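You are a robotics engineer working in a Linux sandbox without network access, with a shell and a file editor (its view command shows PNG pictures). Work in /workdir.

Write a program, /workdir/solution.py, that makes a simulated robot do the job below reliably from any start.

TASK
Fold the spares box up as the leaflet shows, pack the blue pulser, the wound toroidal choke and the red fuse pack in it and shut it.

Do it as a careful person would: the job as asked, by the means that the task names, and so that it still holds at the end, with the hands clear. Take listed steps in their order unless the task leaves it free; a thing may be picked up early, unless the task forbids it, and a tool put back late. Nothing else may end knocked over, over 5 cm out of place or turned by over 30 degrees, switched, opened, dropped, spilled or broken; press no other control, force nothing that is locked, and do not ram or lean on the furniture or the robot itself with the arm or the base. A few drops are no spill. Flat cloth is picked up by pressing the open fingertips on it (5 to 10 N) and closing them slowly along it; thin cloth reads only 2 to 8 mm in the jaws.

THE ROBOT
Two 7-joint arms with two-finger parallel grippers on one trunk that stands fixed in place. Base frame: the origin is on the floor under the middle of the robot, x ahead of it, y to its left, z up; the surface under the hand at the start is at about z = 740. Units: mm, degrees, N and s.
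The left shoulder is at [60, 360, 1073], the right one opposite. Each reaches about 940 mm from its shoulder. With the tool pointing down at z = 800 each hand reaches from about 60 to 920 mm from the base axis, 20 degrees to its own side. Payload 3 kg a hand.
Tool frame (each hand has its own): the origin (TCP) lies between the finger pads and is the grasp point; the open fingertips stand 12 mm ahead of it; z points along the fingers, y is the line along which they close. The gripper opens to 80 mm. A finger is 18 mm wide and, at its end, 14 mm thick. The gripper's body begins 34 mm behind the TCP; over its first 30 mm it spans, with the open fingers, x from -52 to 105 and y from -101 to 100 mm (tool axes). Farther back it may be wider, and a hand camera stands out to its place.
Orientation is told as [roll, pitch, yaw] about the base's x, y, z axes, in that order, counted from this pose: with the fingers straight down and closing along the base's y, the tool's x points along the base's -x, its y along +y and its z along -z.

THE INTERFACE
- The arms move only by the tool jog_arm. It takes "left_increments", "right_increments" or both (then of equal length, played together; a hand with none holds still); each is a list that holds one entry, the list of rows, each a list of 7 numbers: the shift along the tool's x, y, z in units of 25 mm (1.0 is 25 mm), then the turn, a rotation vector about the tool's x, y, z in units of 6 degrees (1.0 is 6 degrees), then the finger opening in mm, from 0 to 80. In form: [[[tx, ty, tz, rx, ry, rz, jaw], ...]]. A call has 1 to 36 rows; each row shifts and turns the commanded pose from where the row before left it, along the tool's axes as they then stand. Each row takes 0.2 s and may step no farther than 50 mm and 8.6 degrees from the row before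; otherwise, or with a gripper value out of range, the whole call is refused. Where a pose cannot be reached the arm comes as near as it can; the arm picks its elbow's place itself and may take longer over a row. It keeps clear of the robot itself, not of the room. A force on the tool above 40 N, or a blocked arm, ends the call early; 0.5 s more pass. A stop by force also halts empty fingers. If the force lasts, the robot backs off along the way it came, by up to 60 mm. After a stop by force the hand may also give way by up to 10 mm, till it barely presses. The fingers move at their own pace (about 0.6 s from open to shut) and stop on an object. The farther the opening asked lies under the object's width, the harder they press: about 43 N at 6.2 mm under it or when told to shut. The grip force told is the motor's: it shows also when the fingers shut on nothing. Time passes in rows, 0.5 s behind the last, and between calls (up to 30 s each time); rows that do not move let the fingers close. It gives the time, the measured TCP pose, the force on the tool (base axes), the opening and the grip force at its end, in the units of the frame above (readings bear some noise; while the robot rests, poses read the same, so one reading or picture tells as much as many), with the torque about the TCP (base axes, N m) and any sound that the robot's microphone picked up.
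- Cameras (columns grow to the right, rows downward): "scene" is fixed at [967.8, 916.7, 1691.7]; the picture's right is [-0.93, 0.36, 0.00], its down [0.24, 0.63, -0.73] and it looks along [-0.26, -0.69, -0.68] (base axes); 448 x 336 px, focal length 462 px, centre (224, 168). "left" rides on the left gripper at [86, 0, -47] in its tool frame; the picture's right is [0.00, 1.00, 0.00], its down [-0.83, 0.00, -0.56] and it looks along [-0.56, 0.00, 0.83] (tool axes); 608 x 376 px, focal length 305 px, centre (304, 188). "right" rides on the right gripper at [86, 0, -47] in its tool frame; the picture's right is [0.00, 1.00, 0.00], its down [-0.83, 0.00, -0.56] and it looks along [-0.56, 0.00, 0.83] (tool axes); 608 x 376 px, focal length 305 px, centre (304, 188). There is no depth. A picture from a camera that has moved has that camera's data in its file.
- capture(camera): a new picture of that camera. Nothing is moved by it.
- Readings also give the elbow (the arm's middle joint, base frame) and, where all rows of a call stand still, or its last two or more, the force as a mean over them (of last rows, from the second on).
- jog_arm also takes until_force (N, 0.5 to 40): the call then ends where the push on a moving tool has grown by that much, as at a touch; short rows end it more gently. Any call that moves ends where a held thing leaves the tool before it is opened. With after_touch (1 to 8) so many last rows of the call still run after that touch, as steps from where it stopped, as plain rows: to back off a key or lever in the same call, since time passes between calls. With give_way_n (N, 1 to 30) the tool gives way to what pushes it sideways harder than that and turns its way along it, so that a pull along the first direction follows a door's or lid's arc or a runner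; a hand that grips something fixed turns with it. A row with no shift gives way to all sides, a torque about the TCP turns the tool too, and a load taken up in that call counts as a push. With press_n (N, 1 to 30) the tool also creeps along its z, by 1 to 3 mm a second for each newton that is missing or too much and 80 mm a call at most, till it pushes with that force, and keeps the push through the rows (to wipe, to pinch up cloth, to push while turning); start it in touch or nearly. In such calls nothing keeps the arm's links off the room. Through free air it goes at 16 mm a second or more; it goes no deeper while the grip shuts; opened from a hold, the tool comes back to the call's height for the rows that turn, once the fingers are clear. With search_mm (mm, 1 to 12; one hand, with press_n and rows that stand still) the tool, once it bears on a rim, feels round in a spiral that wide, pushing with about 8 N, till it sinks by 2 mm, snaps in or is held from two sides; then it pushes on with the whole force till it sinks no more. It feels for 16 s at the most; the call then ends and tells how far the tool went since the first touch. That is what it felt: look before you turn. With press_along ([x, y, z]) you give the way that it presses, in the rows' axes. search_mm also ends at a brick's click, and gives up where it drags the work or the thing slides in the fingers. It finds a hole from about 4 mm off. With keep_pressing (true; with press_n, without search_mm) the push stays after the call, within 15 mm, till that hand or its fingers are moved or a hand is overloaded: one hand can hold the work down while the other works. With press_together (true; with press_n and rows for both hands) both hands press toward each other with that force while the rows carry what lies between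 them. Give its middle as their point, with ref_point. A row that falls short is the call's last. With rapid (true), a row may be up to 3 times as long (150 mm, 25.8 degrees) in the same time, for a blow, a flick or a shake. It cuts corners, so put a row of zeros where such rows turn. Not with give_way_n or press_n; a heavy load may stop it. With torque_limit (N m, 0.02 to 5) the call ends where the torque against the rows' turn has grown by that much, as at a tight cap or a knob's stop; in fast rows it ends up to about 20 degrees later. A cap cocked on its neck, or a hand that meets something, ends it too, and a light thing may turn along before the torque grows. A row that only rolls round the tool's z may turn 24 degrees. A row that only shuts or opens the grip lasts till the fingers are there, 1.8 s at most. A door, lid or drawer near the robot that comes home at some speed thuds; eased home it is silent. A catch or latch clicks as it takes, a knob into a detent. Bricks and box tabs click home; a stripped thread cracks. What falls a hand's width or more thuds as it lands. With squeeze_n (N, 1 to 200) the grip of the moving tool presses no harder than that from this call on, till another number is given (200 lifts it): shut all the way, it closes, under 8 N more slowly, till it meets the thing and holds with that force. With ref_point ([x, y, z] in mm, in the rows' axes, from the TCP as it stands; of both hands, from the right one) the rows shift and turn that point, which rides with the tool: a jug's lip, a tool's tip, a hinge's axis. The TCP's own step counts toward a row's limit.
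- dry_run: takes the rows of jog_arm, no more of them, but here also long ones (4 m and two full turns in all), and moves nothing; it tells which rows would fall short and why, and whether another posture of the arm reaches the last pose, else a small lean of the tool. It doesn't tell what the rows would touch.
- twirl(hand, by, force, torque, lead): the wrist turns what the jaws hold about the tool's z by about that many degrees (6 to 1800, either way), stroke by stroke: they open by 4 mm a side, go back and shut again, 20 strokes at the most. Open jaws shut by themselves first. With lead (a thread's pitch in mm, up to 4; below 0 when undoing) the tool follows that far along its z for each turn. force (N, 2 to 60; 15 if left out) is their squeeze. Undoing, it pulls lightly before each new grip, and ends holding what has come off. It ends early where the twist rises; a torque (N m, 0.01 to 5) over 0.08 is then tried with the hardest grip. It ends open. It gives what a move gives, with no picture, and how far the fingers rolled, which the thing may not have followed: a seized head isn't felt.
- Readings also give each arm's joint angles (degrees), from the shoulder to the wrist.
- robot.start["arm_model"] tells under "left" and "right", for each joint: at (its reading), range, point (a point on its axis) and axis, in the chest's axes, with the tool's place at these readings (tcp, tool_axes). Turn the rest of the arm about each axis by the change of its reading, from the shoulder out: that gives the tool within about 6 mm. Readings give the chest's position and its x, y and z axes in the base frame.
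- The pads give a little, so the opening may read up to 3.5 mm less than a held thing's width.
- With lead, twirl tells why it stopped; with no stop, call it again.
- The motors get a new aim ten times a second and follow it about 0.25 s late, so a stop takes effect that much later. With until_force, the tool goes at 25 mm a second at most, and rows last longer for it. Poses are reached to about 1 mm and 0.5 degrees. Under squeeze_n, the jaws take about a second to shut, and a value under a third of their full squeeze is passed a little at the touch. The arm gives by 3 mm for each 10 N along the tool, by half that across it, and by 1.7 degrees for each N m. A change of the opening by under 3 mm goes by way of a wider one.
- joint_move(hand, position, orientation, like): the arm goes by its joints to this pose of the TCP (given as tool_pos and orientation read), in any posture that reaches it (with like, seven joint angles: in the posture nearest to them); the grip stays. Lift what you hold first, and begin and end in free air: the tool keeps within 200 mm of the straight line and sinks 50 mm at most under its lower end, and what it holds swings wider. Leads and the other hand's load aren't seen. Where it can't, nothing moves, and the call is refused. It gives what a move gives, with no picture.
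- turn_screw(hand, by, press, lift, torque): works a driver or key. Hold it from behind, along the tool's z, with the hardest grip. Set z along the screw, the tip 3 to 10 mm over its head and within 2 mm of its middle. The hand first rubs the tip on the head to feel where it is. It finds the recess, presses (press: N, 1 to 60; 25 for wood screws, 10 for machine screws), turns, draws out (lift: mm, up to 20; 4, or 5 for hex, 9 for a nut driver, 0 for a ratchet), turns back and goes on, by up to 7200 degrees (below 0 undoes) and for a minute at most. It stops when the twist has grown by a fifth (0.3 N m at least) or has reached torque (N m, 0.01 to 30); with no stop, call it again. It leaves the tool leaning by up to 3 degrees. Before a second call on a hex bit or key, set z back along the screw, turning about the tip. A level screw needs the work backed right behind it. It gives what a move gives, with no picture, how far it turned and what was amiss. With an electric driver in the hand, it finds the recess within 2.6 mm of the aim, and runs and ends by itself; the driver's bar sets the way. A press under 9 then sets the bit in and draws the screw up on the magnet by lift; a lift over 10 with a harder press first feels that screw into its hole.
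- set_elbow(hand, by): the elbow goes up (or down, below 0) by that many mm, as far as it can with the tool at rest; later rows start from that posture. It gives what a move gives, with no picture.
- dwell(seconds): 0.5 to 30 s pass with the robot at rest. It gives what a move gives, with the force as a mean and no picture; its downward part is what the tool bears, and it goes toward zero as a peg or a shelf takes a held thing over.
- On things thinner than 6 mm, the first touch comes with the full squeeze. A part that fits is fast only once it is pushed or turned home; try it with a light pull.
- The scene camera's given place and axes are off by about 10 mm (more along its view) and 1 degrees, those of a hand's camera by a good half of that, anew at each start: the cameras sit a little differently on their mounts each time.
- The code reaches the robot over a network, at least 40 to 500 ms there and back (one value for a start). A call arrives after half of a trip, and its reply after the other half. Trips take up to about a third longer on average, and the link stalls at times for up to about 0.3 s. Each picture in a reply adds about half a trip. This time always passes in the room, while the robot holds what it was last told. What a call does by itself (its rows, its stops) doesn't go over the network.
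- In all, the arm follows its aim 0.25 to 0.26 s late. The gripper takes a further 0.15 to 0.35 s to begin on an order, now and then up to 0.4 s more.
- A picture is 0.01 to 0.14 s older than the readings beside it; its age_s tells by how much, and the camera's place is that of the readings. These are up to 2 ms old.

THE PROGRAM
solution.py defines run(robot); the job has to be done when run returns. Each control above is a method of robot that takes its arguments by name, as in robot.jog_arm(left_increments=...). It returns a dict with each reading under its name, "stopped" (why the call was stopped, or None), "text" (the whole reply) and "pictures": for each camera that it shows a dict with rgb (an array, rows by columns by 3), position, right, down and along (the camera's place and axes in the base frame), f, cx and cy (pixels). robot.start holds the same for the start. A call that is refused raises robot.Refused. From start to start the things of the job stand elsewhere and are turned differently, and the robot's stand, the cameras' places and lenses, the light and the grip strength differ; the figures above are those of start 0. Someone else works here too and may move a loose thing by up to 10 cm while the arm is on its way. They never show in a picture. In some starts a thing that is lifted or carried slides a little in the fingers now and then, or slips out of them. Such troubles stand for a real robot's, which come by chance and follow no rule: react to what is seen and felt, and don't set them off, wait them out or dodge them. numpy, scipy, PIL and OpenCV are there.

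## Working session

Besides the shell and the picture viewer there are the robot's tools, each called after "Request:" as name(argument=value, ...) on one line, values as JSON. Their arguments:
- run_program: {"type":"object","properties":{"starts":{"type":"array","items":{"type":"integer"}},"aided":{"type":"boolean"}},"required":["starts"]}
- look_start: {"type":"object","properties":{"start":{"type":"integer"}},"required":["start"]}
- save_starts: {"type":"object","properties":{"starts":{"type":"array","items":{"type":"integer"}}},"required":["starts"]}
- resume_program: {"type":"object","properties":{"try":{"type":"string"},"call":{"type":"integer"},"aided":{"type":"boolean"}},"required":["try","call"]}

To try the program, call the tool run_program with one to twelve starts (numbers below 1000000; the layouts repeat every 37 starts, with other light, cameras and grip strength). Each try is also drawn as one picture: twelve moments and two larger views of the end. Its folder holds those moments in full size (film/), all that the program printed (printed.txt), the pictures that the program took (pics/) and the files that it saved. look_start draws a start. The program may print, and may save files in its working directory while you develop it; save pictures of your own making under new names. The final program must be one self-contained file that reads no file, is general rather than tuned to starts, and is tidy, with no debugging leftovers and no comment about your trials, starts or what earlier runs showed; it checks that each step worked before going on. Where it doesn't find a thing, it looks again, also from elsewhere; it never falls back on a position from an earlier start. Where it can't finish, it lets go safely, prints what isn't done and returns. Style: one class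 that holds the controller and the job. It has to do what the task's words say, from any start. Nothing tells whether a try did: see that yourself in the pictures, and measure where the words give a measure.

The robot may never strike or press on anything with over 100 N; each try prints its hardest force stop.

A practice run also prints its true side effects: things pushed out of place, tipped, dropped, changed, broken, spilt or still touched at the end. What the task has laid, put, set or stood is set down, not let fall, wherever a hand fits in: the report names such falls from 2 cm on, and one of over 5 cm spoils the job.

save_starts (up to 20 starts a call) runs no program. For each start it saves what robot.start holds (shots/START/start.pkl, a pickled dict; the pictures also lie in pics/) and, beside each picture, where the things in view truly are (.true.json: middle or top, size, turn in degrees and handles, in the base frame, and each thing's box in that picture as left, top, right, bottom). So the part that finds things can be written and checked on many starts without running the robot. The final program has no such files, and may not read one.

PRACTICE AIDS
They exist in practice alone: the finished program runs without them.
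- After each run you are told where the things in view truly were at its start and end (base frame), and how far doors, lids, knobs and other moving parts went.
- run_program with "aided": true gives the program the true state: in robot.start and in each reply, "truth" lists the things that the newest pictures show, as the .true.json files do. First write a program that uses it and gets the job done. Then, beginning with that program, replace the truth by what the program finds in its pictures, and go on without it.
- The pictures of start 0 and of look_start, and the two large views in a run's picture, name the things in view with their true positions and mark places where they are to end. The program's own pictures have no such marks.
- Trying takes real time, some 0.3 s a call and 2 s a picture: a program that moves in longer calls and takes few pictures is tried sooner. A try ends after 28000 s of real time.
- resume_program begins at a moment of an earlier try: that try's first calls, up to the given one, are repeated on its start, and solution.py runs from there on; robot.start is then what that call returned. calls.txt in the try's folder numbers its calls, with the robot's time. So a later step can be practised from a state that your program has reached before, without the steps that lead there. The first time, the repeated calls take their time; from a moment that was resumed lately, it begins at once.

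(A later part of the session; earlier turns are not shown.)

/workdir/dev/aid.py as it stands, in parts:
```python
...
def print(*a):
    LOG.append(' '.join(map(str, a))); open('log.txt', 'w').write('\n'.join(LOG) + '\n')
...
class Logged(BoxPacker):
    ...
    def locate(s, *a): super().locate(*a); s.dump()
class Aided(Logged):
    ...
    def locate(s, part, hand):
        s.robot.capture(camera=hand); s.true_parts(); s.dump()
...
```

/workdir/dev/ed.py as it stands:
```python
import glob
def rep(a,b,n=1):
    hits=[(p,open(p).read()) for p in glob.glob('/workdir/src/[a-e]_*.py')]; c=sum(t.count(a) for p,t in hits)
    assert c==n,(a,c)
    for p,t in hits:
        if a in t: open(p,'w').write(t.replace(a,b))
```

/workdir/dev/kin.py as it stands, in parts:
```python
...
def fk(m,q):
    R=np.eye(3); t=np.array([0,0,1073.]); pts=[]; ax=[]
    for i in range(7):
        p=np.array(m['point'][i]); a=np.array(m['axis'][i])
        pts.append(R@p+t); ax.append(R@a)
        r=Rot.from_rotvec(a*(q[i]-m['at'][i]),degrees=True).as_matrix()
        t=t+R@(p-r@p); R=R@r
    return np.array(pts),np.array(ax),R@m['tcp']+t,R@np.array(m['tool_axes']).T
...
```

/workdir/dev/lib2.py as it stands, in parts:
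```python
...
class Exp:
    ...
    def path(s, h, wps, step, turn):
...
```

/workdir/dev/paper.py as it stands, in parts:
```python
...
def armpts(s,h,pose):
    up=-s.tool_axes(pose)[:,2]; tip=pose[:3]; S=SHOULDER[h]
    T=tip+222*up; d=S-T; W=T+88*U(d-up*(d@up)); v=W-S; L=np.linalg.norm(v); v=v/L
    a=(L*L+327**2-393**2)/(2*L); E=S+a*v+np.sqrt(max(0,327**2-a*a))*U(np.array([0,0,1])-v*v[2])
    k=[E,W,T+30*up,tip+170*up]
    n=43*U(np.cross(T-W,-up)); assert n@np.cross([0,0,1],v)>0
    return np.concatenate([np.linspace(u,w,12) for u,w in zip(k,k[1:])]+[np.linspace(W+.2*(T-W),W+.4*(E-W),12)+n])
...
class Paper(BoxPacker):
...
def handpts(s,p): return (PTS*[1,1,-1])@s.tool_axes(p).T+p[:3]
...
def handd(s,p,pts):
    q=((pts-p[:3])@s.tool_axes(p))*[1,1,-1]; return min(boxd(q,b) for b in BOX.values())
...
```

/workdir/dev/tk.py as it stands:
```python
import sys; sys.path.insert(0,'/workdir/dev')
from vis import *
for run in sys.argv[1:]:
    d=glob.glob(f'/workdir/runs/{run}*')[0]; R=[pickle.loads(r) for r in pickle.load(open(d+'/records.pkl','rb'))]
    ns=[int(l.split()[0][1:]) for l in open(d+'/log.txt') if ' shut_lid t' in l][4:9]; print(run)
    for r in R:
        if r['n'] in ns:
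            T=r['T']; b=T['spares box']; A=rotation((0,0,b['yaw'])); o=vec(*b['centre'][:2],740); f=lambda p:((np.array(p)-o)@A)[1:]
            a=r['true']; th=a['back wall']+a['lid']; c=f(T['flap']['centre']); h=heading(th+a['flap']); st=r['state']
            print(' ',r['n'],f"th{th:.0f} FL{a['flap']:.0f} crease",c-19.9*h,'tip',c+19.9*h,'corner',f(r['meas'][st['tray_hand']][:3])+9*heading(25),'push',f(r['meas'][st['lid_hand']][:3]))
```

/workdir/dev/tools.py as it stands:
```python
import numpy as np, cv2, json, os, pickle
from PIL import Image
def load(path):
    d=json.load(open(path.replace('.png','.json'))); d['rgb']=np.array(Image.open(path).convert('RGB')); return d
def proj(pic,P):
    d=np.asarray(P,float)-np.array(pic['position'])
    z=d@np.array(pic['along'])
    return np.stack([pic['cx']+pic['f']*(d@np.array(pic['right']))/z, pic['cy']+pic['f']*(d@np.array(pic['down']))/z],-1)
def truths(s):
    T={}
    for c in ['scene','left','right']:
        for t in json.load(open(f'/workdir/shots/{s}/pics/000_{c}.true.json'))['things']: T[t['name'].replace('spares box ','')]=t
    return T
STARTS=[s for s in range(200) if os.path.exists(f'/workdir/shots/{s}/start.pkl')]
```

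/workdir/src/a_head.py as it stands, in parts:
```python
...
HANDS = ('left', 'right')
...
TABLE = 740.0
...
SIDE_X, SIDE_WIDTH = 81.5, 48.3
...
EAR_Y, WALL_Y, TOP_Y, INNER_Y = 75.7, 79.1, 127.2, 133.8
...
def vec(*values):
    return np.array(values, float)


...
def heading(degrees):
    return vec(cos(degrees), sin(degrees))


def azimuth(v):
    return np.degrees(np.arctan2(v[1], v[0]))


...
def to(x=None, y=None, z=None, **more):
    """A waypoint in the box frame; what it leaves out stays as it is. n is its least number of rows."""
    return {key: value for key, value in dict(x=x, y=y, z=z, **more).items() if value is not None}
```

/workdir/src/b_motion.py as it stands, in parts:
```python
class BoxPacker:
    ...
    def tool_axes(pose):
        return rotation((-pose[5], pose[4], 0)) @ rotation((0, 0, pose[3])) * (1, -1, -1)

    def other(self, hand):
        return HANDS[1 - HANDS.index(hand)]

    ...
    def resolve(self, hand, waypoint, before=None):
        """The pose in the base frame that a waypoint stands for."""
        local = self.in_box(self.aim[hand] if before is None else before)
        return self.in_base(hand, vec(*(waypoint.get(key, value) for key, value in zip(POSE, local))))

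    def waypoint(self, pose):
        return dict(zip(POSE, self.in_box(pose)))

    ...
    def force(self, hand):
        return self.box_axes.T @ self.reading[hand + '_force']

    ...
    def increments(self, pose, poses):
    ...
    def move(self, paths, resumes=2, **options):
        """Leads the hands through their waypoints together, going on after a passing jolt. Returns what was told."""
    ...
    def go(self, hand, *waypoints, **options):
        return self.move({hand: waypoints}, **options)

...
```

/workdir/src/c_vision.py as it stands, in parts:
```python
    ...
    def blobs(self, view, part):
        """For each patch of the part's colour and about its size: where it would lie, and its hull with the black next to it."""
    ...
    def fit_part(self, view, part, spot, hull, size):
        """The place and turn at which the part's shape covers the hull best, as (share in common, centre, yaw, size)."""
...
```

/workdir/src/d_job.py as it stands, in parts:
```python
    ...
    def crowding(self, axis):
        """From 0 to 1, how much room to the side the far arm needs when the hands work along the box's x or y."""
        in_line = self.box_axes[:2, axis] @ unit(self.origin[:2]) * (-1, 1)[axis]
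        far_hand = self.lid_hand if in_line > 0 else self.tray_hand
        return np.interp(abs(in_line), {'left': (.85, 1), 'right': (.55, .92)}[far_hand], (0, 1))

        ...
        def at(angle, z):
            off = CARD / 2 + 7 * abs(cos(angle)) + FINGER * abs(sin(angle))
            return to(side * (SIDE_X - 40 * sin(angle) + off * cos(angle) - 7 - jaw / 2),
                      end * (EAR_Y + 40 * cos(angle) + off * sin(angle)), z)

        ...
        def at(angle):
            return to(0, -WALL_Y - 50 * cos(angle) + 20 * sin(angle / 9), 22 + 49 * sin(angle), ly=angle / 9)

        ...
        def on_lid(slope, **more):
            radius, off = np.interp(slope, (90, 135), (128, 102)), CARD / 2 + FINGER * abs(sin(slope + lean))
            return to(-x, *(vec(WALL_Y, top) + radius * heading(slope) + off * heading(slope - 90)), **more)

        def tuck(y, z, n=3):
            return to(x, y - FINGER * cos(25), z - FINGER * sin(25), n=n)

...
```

```bash
cd /workdir && grep -h "shut_lid" runs/072_start15/log.txt | tail -3 | cut -c1-200; dev/G 078_start32 184 189; python3 - <<'E'
import sys; sys.path.insert(0,'/workdir/dev')
from paper import *
from kin import fk
R=[pickle.loads(r) for r in pickle.load(open('/workdir/runs/078_start32/records.pkl','rb'))]
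s=Paper(32); np.set_printoptions(precision=0,suppress=True); M=s.reading['arm_model']
Q={186:([6,17,32,117,-29,58,34],[13,33,10,124,36,14,-85]),196:([13,17,30,116,-24,61,48],[3,32,15,125,32,18,-98]),206:([22,22,28,108,-23,66,60],[-10,33,21,126,18,22,-100])}
for r in R:
    if r['n'] in Q:
        P=r['meas']; a,b=(armpts(s,h,P[h]) for h in HANDS); D=np.linalg.norm(a[:,None]-b,axis=2); i,j=np.unravel_index(D.argmin(),D.shape)
        print(r['state']['origin'],round(r['state']['yaw']),P['left'],P['right'],round(D.min()),i,j,'hand-hand',round(min(handd(s,P[h],handpts(s,P[s.other(h)])) for h in HANDS)),'Lhand-Rarm',round(handd(s,P['left'],b)))
        print(*fk(M['right'],Q[r['n']][1])[0][3:])
E
```

```text
#202 shut_lid t443 B[  21.8 -137.9   63.4] F[0 1 1] w30 | LID=81 FL=95
#203 shut_lid t447 A[-22.8 -23.   52.2] F[0 1 1] w40 | box=[-1 -4]-1t0 LID=92 FL=88
#204 shut_lid t448 A[-22.9 -22.8  73.8] F[ 0 -1  0] w40 | 
#184 station t454 A[-40.5 282.7 129.8] F[-1 0 1] w60 B[81.9 -49.5 128.8] F[0 0 0] w40 | box=[-1 -1]-0t0
#185 raise_lid t457 A[-40.9 274.7 14.5] F[0 -1 1] w3 B[82.4 -49.1 28.5] F[1 2 0] w2 | box=[1 -1]-0t0 FL=90
#186 raise_lid t461 A[-41. 125.2 203.3] F[0 1 0] w3 | RB=88 LID=10 FL=29 // left hand out of reach, approached as far as the arm can: row 15 (row 15: the arm would meet t
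left q[6. 17. 32. 117. -29. 58. 34.] e[213. 300. 1356.] right q[13. 33. 10. 124. 36. 14. -85.] e[295. -294. 1290.]
folding the back wall: a hand could not reach its place
#187 let_go t462 A[-41.1 125.7 203.4] F[0 0 0] w19 | LID=8 FL=61
#188 let_go t464 B[82.1 -48.5 28.5] F[0 0 0] w19 | box=[1 -56]12t0 RB=85 BW=20
#189 rise t466 B[84.1 -51.6 199.2] F[-1 -1 -1] w19 | LID=-1
[543. -67. 740.] -20 [546.  65. 943. 160.  -6. -16.   3.] [ 603. -141.  768.  250.   -6.  -17.    2.] 233 35 39 hand-hand 92 Lhand-Rarm 125
[ 291. -292. 1294.] [ 492. -181.  976.] [ 492. -181.  976.] [ 589. -170.  877.]
[ 525. -120.  740.] -8 [505.  21. 941. 172.  -2. -15.   3.] [ 599. -181.  768.  262.   -3.  -19.    2.] 217 35 41 hand-hand 104 Lhand-Rarm 118
[ 294. -326. 1299.] [ 504. -222.  984.] [ 504. -222.  984.] [ 595. -209.  881.]
[ 520. -180.  740.] -1 [481. -40. 938. 179.  -0. -15.   3.] [ 601. -231.  768.  270.   -0.  -18.    2.] 185 29 45 hand-hand 103 Lhand-Rarm 97
[ 298. -372. 1296.] [ 512. -279.  980.] [ 512. -279.  980.] [ 598. -259.  873.]
```

```bash
cd /workdir && python3 - <<'E'
import sys; sys.path.insert(0,'dev')
from ed import rep
rep("""            resumes -= 1
""","""            resumes, options = resumes - 1, {}
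""")
rep("""dict(at(-36, 11), az=end * 90, lx=0, ly=end * 12, jaw=jaw), hold)
        self.go(hand, *(at(a, 11)""","""dict(at(-34, 11), az=end * 90, lx=0, ly=end * 12, jaw=58), hold)
        self.go(hand, to(jaw=jaw, n=2), *(at(a, 11)""")
rep("right, 158, 15","right, 156, 15"); rep("left, 158, 20","left, 156, 20")
rep("""self.go(hand, dict(waypoint_at(depth), n=4), to(n=2))""","""self.go(hand, dict(waypoint_at(depth), n=4), to(n=2), resumes=4)""")
rep("""        self.go(tucker, tuck(-100, 76), tuck(-85, 69), tuck(-72, 66))
        self.go(tucker, tuck(-64, 66))
        self.move({pusher: [on_lid(163, n=3), on_lid(170, n=4)], tucker: [to(n=3), tuck(-68, 64, 4)]})
""","""        self.go(tucker, tuck(-100, 76), tuck(-85, 71), tuck(-72, 68))
        for reach in (-56, -50, -45):
            self.go(tucker, tuck(reach, 68))
            self.go(pusher, on_lid(165, n=5), to(n=2))
            if self.force(pusher)[2] < 10:
                break
            self.go(pusher, on_lid(158, n=2))
        self.move({pusher: [on_lid(170, n=4)], tucker: [tuck(-67, 65, 4)]})
""")
E
cat > /tmp/x.py <<'E'
H={1:to(81,-50,28,az=-90,lx=0,ly=-18),2:to(81,-55,34,az=-90,lx=0,ly=-28),3:to(45,-76,30,az=0,lx=20,ly=0),4:to(45,-76,52,az=-90,lx=0,ly=-30),5:to(55,-76,52,az=-90,lx=15,ly=-25),6:to(45,-76,52,az=-90,lx=0,ly=-38)}
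for (k,h),x,f in itertools.product(H.items(),(-40,0),(.45,.33)):
    P=[s.resolve('left',to(x,*(vec(WALL_Y,1.5)+196*heading(a)+12.5*heading(90+max(0,a-25)*f)),lx=0,ly=-max(0,a-25)*f,jaw=0)) for a in range(6,97,5)]
    t=s.robot.dry_run(left_increments=s.increments(s.aim['left'],P),right_increments=s.increments(s.aim['right'],[s.resolve('right',h)]*len(P)))['text']
    print(k,x,f,t[:60],t[-50:] if len(t)>60 else '')
E
dev/mk "exec($(python3 -c "print(repr(open('/tmp/x.py').read()))"),dict(globals(),s=s))" Logged 078_start32 184
```

```text
(no output)
```

Request:
resume_program(try="078_start32", call=184)

```text
start 32: the program ran to its end; ended at 458 s after 24 calls; force stops 6, the hardest at 40 N; side effects: none; picture: runs/079_start32/film.png
truly, at the start (base frame, mm): spares box middle [547.0, 3.0, 741.0], turned -16.0 degrees; blue pulser middle [688.0, -129.0, 750.0], turned -130.0 degrees; spares box inside top [547.0, 4.0, 743.0], turned -16.0 degrees; wound toroidal choke middle [794.0, 117.0, 750.0], turned -22.0 degrees; red fuse pack middle [556.0, -258.0, 750.0], turned 1.0 degrees; spares box lid middle [603.0, 196.0, 741.0], turned to -0.0 degrees (shut 90.0, open 0.0); spares box left lid wing middle [512.0, 226.0, 741.0], turned to 0.0 degrees (shut 90.0, open 0.0); spares box back wall middle [576.0, 102.0, 741.0], turned to -0.0 degrees (shut 90.0, open 0.0); spares box left back ear middle [474.0, 131.0, 741.0], turned to 0.0 degrees (shut 90.0, open 0.0); spares box lid flap middle [629.0, 286.0, 741.0], turned to 0.0 degrees (shut 90.0, open 0.0); spares box right lid wing middle [696.0, 172.0, 741.0], turned to 0.0 degrees (shut 90.0, open 0.0); spares box right back ear middle [677.0, 72.0, 741.0], turned to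 0.0 degrees (shut 90.0, open 0.0); leaflet middle [855.0, -192.0, 873.0], turned -135.0 degrees; spares box right front ear middle [619.0, -128.0, 741.0], turned to -0.0 degrees (shut 90.0, open 0.0); spares box inner wall middle [503.0, -149.0, 741.0], turned to 0.0 degrees (shut 90.0, open 0.0); spares box left side middle [445.0, 32.0, 741.0], turned to 0.0 degrees (shut 90.0, open 0.0)
truly, at the end (base frame, mm): spares box middle [541.0, -67.0, 742.0], turned -20.0 degrees; blue pulser middle [689.0, -130.0, 750.0], turned -131.0 degrees; spares box inside top [542.0, -65.0, 743.0], turned -20.0 degrees; wound toroidal choke middle [681.0, -44.0, 750.0], turned -20.0 degrees; red fuse pack middle [556.0, -258.0, 750.0], turned 1.0 degrees; spares box right front ear middle [564.0, -156.0, 765.0], turned to 89.6 degrees (shut 90.0, open 0.0); spares box wall top middle [515.0, -138.0, 790.0], turned to 77.3 degrees (shut 90.0, open 0.0); spares box right side middle [617.0, -94.0, 766.0], turned to 90.5 degrees (shut 90.0, open 0.0); spares box lid flap middle [637.0, 200.0, 759.0], turned to 64.9 degrees (shut 90.0, open 0.0); spares box inner wall middle [516.0, -135.0, 767.0], turned to 101.7 degrees (shut 90.0, open 0.0); spares box front wall middle [514.0, -141.0, 766.0], turned to 89.6 degrees (shut 90.0, open 0.0); spares box left lid wing middle [540.0, 151.0, 760.0], turned to 98.6 degrees (shut 90.0, open 0.0); spares box lid middle [609.0, 123.0, 741.0], turned to 0.0 degrees (shut 90.0, open 0.0); spares box right back ear middle [619.0, -12.0, 765.0], turned to 84.9 degrees (shut 90.0, open 0.0); spares box right lid wing middle [680.0, 100.0, 760.0], turned to 98.4 degrees (shut 90.0, open 0.0); spares box left side middle [464.0, -39.0, 766.0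], turned to 89.2 degrees (shut 90.0, open 0.0)
truly, parts that move: spares box lid turns from 90 (shut) to 0 (open) degrees: -0 at the start, -0.5 to 0.6 on the way, 0 at the end; spares box left lid wing turns from 90 (shut) to 0 (open) degrees: 0 at the start, 0 to 172 on the way, 98.6 at the end; spares box back wall turns from 90 (shut) to 0 (open) degrees: -0 at the start, -1 to 0.7 on the way, -0.1 at the end; spares box left back ear turns from 90 (shut) to 0 (open) degrees: 0 at the start, -54 to 89.2 on the way, 85.4 at the end; spares box lid flap turns from 90 (shut) to 0 (open) degrees: 0 at the start, 0 to 65 on the way, 64.9 at the end; spares box right lid wing turns from 90 (shut) to 0 (open) degrees: 0 at the start, 0 to 171.5 on the way, 98.4 at the end; spares box right back ear turns from 90 (shut) to 0 (open) degrees: 0 at the start, -59.9 to 89 on the way, 84.9 at the end; spares box right front ear turns from 90 (shut) to 0 (open) degrees: -0 at the start, -55.8 to 90 on the way, 89.6 at the end
```

```bash
cd /workdir && cat runs/079*/log.txt
```

```text
1 -40 0.45 left hand would fall short: row 15, 16, 17, 18, 19 (row 15:   [-9.0, -24.0, -16.0] degrees about the base axes)
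1 -40 0.33 left hand would fall short: row 16, 17, 18, 19 (row 16: the   [-9.0, -26.0, -12.0] degrees about the base axes)
1 0 0.45 left hand would fall short: row 15, 16, 17, 18, 19 (row 15:   no clear posture reaches the last pose from here)
1 0 0.33 left hand would fall short: row 15, 16, 17, 18, 19 (row 15:  by [-13.0, 25.0, 8.0] degrees about the base axes)
2 -40 0.45 left hand would fall short: row 18, 19 (row 18: the arm woul  [-9.0, -24.0, -16.0] degrees about the base axes)
2 -40 0.33 left hand would fall short: row 18, 19 (row 18: the arm woul  [-9.0, -26.0, -12.0] degrees about the base axes)
2 0 0.45 left hand would fall short: row 15, 16, 17, 18, 19 (row 15:   no clear posture reaches the last pose from here)
2 0 0.33 left hand would fall short: row 16, 17, 18, 19 (row 16: the  by [-13.0, 25.0, 8.0] degrees about the base axes)
3 -40 0.45 left hand would fall short: row 16, 17, 18, 19 (row 16: the   [-9.0, -24.0, -16.0] degrees about the base axes)
3 -40 0.33 left hand would fall short: row 17, 18, 19 (row 17: the arm   [-9.0, -26.0, -12.0] degrees about the base axes)
3 0 0.45 left hand would fall short: row 15, 16, 17, 18, 19 (row 15:   no clear posture reaches the last pose from here)
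3 0 0.33 left hand would fall short: row 15, 16, 17, 18, 19 (row 15:  by [-13.0, 25.0, 8.0] degrees about the base axes)
4 -40 0.45 left hand would fall short: row 18, 19 (row 18: the arm woul  [-9.0, -24.0, -16.0] degrees about the base axes)
4 -40 0.33 left hand would fall short: row 18, 19 (row 18: the arm woul  [-9.0, -26.0, -12.0] degrees about the base axes)
4 0 0.45 left hand would fall short: row 16, 17, 18, 19 (row 16: the   no clear posture reaches the last pose from here)
4 0 0.33 left hand would fall short: row 17, 18, 19 (row 17: the arm  by [-13.0, 25.0, 8.0] degrees about the base axes)
5 -40 0.45 left hand would fall short: row 19 (row 19: the arm would me  [-9.0, -24.0, -16.0] degrees about the base axes)
5 -40 0.33 every row is in reach 
5 0 0.45 left hand would fall short: row 17, 18, 19 (row 17: the arm   no clear posture reaches the last pose from here)
5 0 0.33 left hand would fall short: row 18, 19 (row 18: the arm woul by [-13.0, 25.0, 8.0] degrees about the base axes)
6 -40 0.45 every row is in reach 
6 -40 0.33 every row is in reach 
6 0 0.45 left hand would fall short: row 19 (row 19: the arm would me  no clear posture reaches the last pose from here)
6 0 0.33 left hand would fall short: row 19 (row 19: the arm would me by [-13.0, 25.0, 8.0] degrees about the base axes)
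```

```bash
cd /workdir && grep -c "for reach in" src/d_job.py && python3 - <<'E'
import sys; sys.path.insert(0,'dev')
from ed import rep
rep("import itertools\n","import contextlib\nimport itertools\n")
rep("""        hand, holder = self.lid_hand, self.tray_hand

        def at(angle, **more):
            lean = max(0, angle - 25) * (.45 - .12 * self.crowding(0))""","""        hand, holder, room = self.lid_hand, self.tray_hand, self.crowding(0)

        def at(angle, **more):
            lean = max(0, angle - 25) * (.45 - .12 * room)""")
rep("return to(-40, *tip, lx=0","return to(-46, *tip, lx=0")
rep("""holder: to(SIDE_X, -50, az=-90, lx=0, ly=-18, jaw=40)})
        self.move({hand: [to(z=14, n=5), at(0, jaw=0, n=6)], holder: [to(z=28, n=5), to(jaw=0, n=6)]})
        self.free_z = 200.0
        self.go(hand, *(at(a) for a in range(6, 97, 5)), to(n=17))
        self.go(hand, *(at(a) for a in range(88, 39, -6)), to(jaw=70, n=4), to(z=self.free_z, n=3))
""","""holder: to(SIDE_X, -56, az=-90, lx=0, ly=-16 - 12 * room, jaw=40)})
        self.move({hand: [to(z=14, n=5), at(0, jaw=0, n=6)], holder: [to(z=33, n=5), to(jaw=0, n=6)]})
        self.free_z = 200.0
        with contextlib.suppress(InterruptedError):  # a swing that is cut short still has to be eased back
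            self.go(hand, *(at(a) for a in np.linspace(6, 96 - 10 * room, 19)), to(n=17))
        reached = azimuth(self.place(hand)[1:3] - (WALL_Y, 0))
        self.go(hand, *(at(a) for a in np.linspace(reached - 8, max(0, reached - 58), 9)), to(jaw=70, n=4), to(z=self.free_z, n=3))
""")
rep("< (25 if rows == 4 else 80):","< 25:")
rep("""[pose + vec(0, 0, up, 0, 0, 0, 0) for up in (0, 50, 100)]))""","""[pose + vec(0, 0, up, 0, 0, 0, 0) for up in (0, 50, 100)] + [self.backed(pose, 76)]))""")
rep('''    def hover(self, hand, pose, z=80):
        """Takes one hand to over a pose by a high way, with the other out of its way."""
        place = self.waypoint(pose)
        way = [dict(place, z=z, n=3)]
''','''    def backed(self, pose, rise):
        """The pose drawn back along the tool until it is that much higher."""
        axis = self.tool_axes(pose)[:, 2]
        return pose + vec(*axis * rise / axis[2], 0, 0, 0, 0)

    def hover(self, hand, pose):
        """Takes one hand to a pose by a high way, with the other out of its way."""
        place = self.waypoint(pose)
        way = [dict(place, n=3)]
''')
rep("self.hover('left', vec(*self.origin, 180, 0, 0, 80), self.free_z)","self.hover('left', vec(*self.origin[:2], TABLE + self.free_z, 180, 0, 0, 80))")
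rep("""            self.hover(hand, grasp)
            self.locate(part, hand)""","""            self.hover(hand, self.backed(grasp, 76))
            self.locate(part, hand)""")
rep("""            if np.linalg.norm((grasp - self.aim[hand])[[0, 1, 3]]) < 20:
                break
        self.hover(hand, grasp)
        self.go(hand, to(z=grasp[2] - TABLE + 32, n=2), resumes=0)
        self.go(hand, to(z=grasp[2] - TABLE, n=4), until_force=5, resumes=0)
""","""            if np.linalg.norm((self.backed(grasp, 76) - self.aim[hand])[[0, 1, 3]]) < 20:
                break
        self.hover(hand, self.backed(grasp, 76))
        self.go(hand, dict(self.waypoint(self.backed(grasp, 32)), n=2), resumes=0)
        self.go(hand, dict(self.waypoint(grasp), n=4), until_force=5, resumes=0)
""")
E
dev/mk 's.shut_lid(); s.rise(); s.survey(dict(zip(BACK,(89,92,87))))' Logged 078_start13 256
```

```text
1
```

Request:
resume_program(try="078_start13", call=256, aided=true)

```text
start 13: the program ran to its end; ended at 598 s after 17 calls; force stops 5, the hardest at 44 N; side effects: none; picture: runs/080_start13/film.png
truly, at the start (base frame, mm): spares box middle [489.0, 21.0, 741.0], turned -77.0 degrees; blue pulser middle [872.0, -201.0, 750.0], turned -12.0 degrees; spares box inside top [491.0, 21.0, 743.0], turned -77.0 degrees; wound toroidal choke middle [572.0, -197.0, 750.0], turned -163.0 degrees; red fuse pack middle [324.0, -141.0, 750.0], turned 79.0 degrees; leaflet middle [586.0, -344.0, 873.0], turned -180.0 degrees; spares box left back ear middle [566.0, 146.0, 741.0], turned to 0.0 degrees (shut 90.0, open 0.0); spares box back wall middle [590.0, 43.0, 741.0], turned to -0.0 degrees (shut 90.0, open 0.0); spares box left lid wing middle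 [668.0, 158.0, 741.0], turned to 0.0 degrees (shut 90.0, open 0.0); spares box left side middle [466.0, 124.0, 741.0], turned to 0.0 degrees (shut 90.0, open 0.0); spares box lid middle [686.0, 65.0, 741.0], turned to -0.0 degrees (shut 90.0, open 0.0); spares box right back ear middle [612.0, -60.0, 741.0], turned to 0.0 degrees (shut 90.0, open 0.0); spares box right lid wing middle [709.0, -28.0, 741.0], turned to 0.0 degrees (shut 90.0, open 0.0); spares box lid flap middle [777.0, 85.0, 741.0], turned to 0.0 degrees (shut 90.0, open 0.0); spares box left front ear middle [364.0, 101.0, 741.0], turned to -0.0 degrees (shut 90.0, open 0.0); spares box right side middle [512.0, -82.0, 741.0], turned to 0.0 degrees (shut 90.0, open 0.0)
truly, at the end (base frame, mm): spares box middle [417.0, -4.0, 741.0], turned -76.0 degrees; spares box lid middle [424.0, -2.0, 790.0], turned to 92.2 degrees (shut 90.0, open 0.0); spares box wall top middle [343.0, -22.0, 790.0], turned to 81.8 degrees (shut 90.0, open 0.0); spares box left lid wing middle [403.0, 69.0, 772.0], turned to 98.5 degrees (shut 90.0, open 0.0); spares box lid flap middle [351.0, -20.0, 771.0], turned to 87.4 degrees (shut 90.0, open 0.0); spares box front wall middle [340.0, -23.0, 766.0], turned to 89.5 degrees (shut 90.0, open 0.0); spares box inner wall middle [347.0, -21.0, 767.0], turned to 97.2 degrees (shut 90.0, open 0.0); spares box left side middle [398.0, 75.0, 766.0], turned to 90.0 degrees (shut 90.0, open 0.0); spares box right lid wing middle [438.0, -75.0, 772.0], turned to 98.6 degrees (shut 90.0, open 0.0); spares box back wall middle [495.0, 15.0, 766.0], turned to 87.4 degrees (shut 90.0, open 0.0); spares box right side middle [436.0, -83.0, 766.0], turned to 90.3 degrees (shut 90.0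, open 0.0); leaflet middle [583.0, -362.0, 873.0], turned -177.0 degrees
truly, parts that move: spares box left back ear turns from 90 (shut) to 0 (open) degrees: 0 at the start, -60.9 to 90 on the way, 89.4 at the end; spares box back wall turns from 90 (shut) to 0 (open) degrees: -0 at the start, -1.1 to 90.5 on the way, 87.4 at the end; spares box left lid wing turns from 90 (shut) to 0 (open) degrees: 0 at the start, 0 to 171.5 on the way, 98.5 at the end; spares box left side turns from 90 (shut) to 0 (open) degrees: 0 at the start, 0 to 155.6 on the way, 90 at the end; spares box lid turns from 90 (shut) to 0 (open) degrees: -0 at the start, -0.7 to 92.2 on the way, 92.2 at the end; spares box right back ear turns from 90 (shut) to 0 (open) degrees: 0 at the start, -67.8 to 90.2 on the way, 89.4 at the end; spares box right lid wing turns from 90 (shut) to 0 (open) degrees: 0 at the start, 0 to 171.6 on the way, 98.6 at the end; spares box lid flap turns from 90 (shut) to 0 (open) degrees: 0 at the start, 0 to 124.6 on the way, 87.4 at the end
```

```bash
cd /workdir && dev/G 080 262 290; python3 dev/tk.py 080
```

```text
#262 shut_lid t580 A[-19.7 -13.4 91.1] F[-1 0 1] w40 | box=[1 -4]0t0 LID=66
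#263 shut_lid t583 B[21.9 -83.5 62.4] F[1 -5 -4] w30 | FL=75
#264 shut_lid t584 B[21.5 -66.9 61.3] F[0 -3 -6] w30 | box=[1 -3]0t0 LID=64 FL=108
#265 shut_lid t586 A[-19. -16.2 81.4] F[0 4 4] w40 | box=[2 -3]0t0 LID=72 FL=125
#266 shut_lid t588 A[-18.9 -18.2 73.9] F[-2 3 3] w40 B[21.2 -77. 60.1] F[1 -3 -1] w30 | box=[2 -3]1t0 LID=77 FL=108
#267 shut_lid t590 B[22.6 -140.5 61.1] F[0 0 0] w30 | box=[2 -4]1t0 FL=96
#268 shut_lid t594 A[-18.3 -21.6 54.1] F[1 1 1] w40 | BW=88 LID=92 FL=88
#269 shut_lid t595 A[-19.9 -22.2 75.5] F[0 0 0] w40 | 
#270 rise t597 A[-19.4 -20.3 201.7] F[0 0 0] w40 B[20.5 -137.8 199.8] F[0 -1 0] w30 |
#273 fit q0.79 err[-2.5 0.5 -0.7] 
080
  262 th156 FL57 crease [-56.3 109.8] tip [-89.7  88.2] corner [-133.    75.1] push [-9.4 91.1]
  263 th154 FL75 crease [-52.9 113.2] tip [-78.6  82.8] corner [-71.5  66.2] push [-6.4 93.6]
  264 th154 FL108 crease [-54.  114.7] tip [-59.5  75.3] corner [-55.8  65.1] push [-7.9 94.5]
  265 th162 FL125 crease [-62.2  95.1] tip [-50.8  56.9] corner [-55.3  67. ] push [-12.9  81.4]
  266 th167 FL108 crease [-65.6  82.8] tip [-62.   43.2] corner [-66.   63.9] push [-14.5  73.9]
```

```bash
cd /workdir && python3 - <<'E'
import sys; sys.path.insert(0,'dev')
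from ed import rep
rep("for reach in (-56, -50, -45):","for reach in (-58, -52, -46):")
rep("""            for blob, (size, doubt) in itertools.product(self.blobs(view, part), (((x, y, z), 0), ((x, z, y), .06), ((y, z, x), .06))):
                if doubt and view['camera'] == 'scene':
                    continue
                share, *place = self.fit_part(view, part, *blob, size)
                share -= doubt + .1 * (view['camera'] == 'scene') + 2 * (doubt > 0) * max(0, .9 - share)
""","""            for blob in self.blobs(view, part):
                fits = [self.fit_part(view, part, *blob, (x, y, z))]
                if view['camera'] in HANDS and fits[0][0] < .88:
                    tipped = (self.fit_part(view, part, *blob, size) for size in ((x, z, y), (y, z, x)))
                    fits += [fit for fit in tipped if fit[0] > .92]
                share, *place = max(fits, key=lambda fit: fit[0])
                share -= .1 * (view['camera'] == 'scene')
""")
E
cat > dev/S <<'E'
#!/bin/bash
# short log: only troubles and the last state
for d in /workdir/runs/$1*; do echo "== $(basename $d)"; python3 - $d/log.txt <<'P'
import sys,re
st={};n=0
for l in open(sys.argv[1]):
    l=re.sub(' +',' ',l.strip()).replace('[ ','[')
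    if l.startswith('yaw') or not l: continue
    if not l.startswith('#'): print('  '+l[:160]); continue
    f=l.split()[1]; st.update({k:v for k,v in re.findall(r' ([A-Z]+)=(-?\d+)',l)})
    if f=='bear_on' and l.endswith((': th',': t')): continue
    if '//' in l and 'click' not in l:
        n+=1
        if n<14: print('  '+re.sub(r' (e[lr]|flip.)=-?\d+|approached as far as the arm can|; the commanded.*','',l)[:210])
print('  end',' '.join(k+v for k,v in st.items()))
P
done
E
dev/mk 's.run()' Logged
```

```text
(no output)
```

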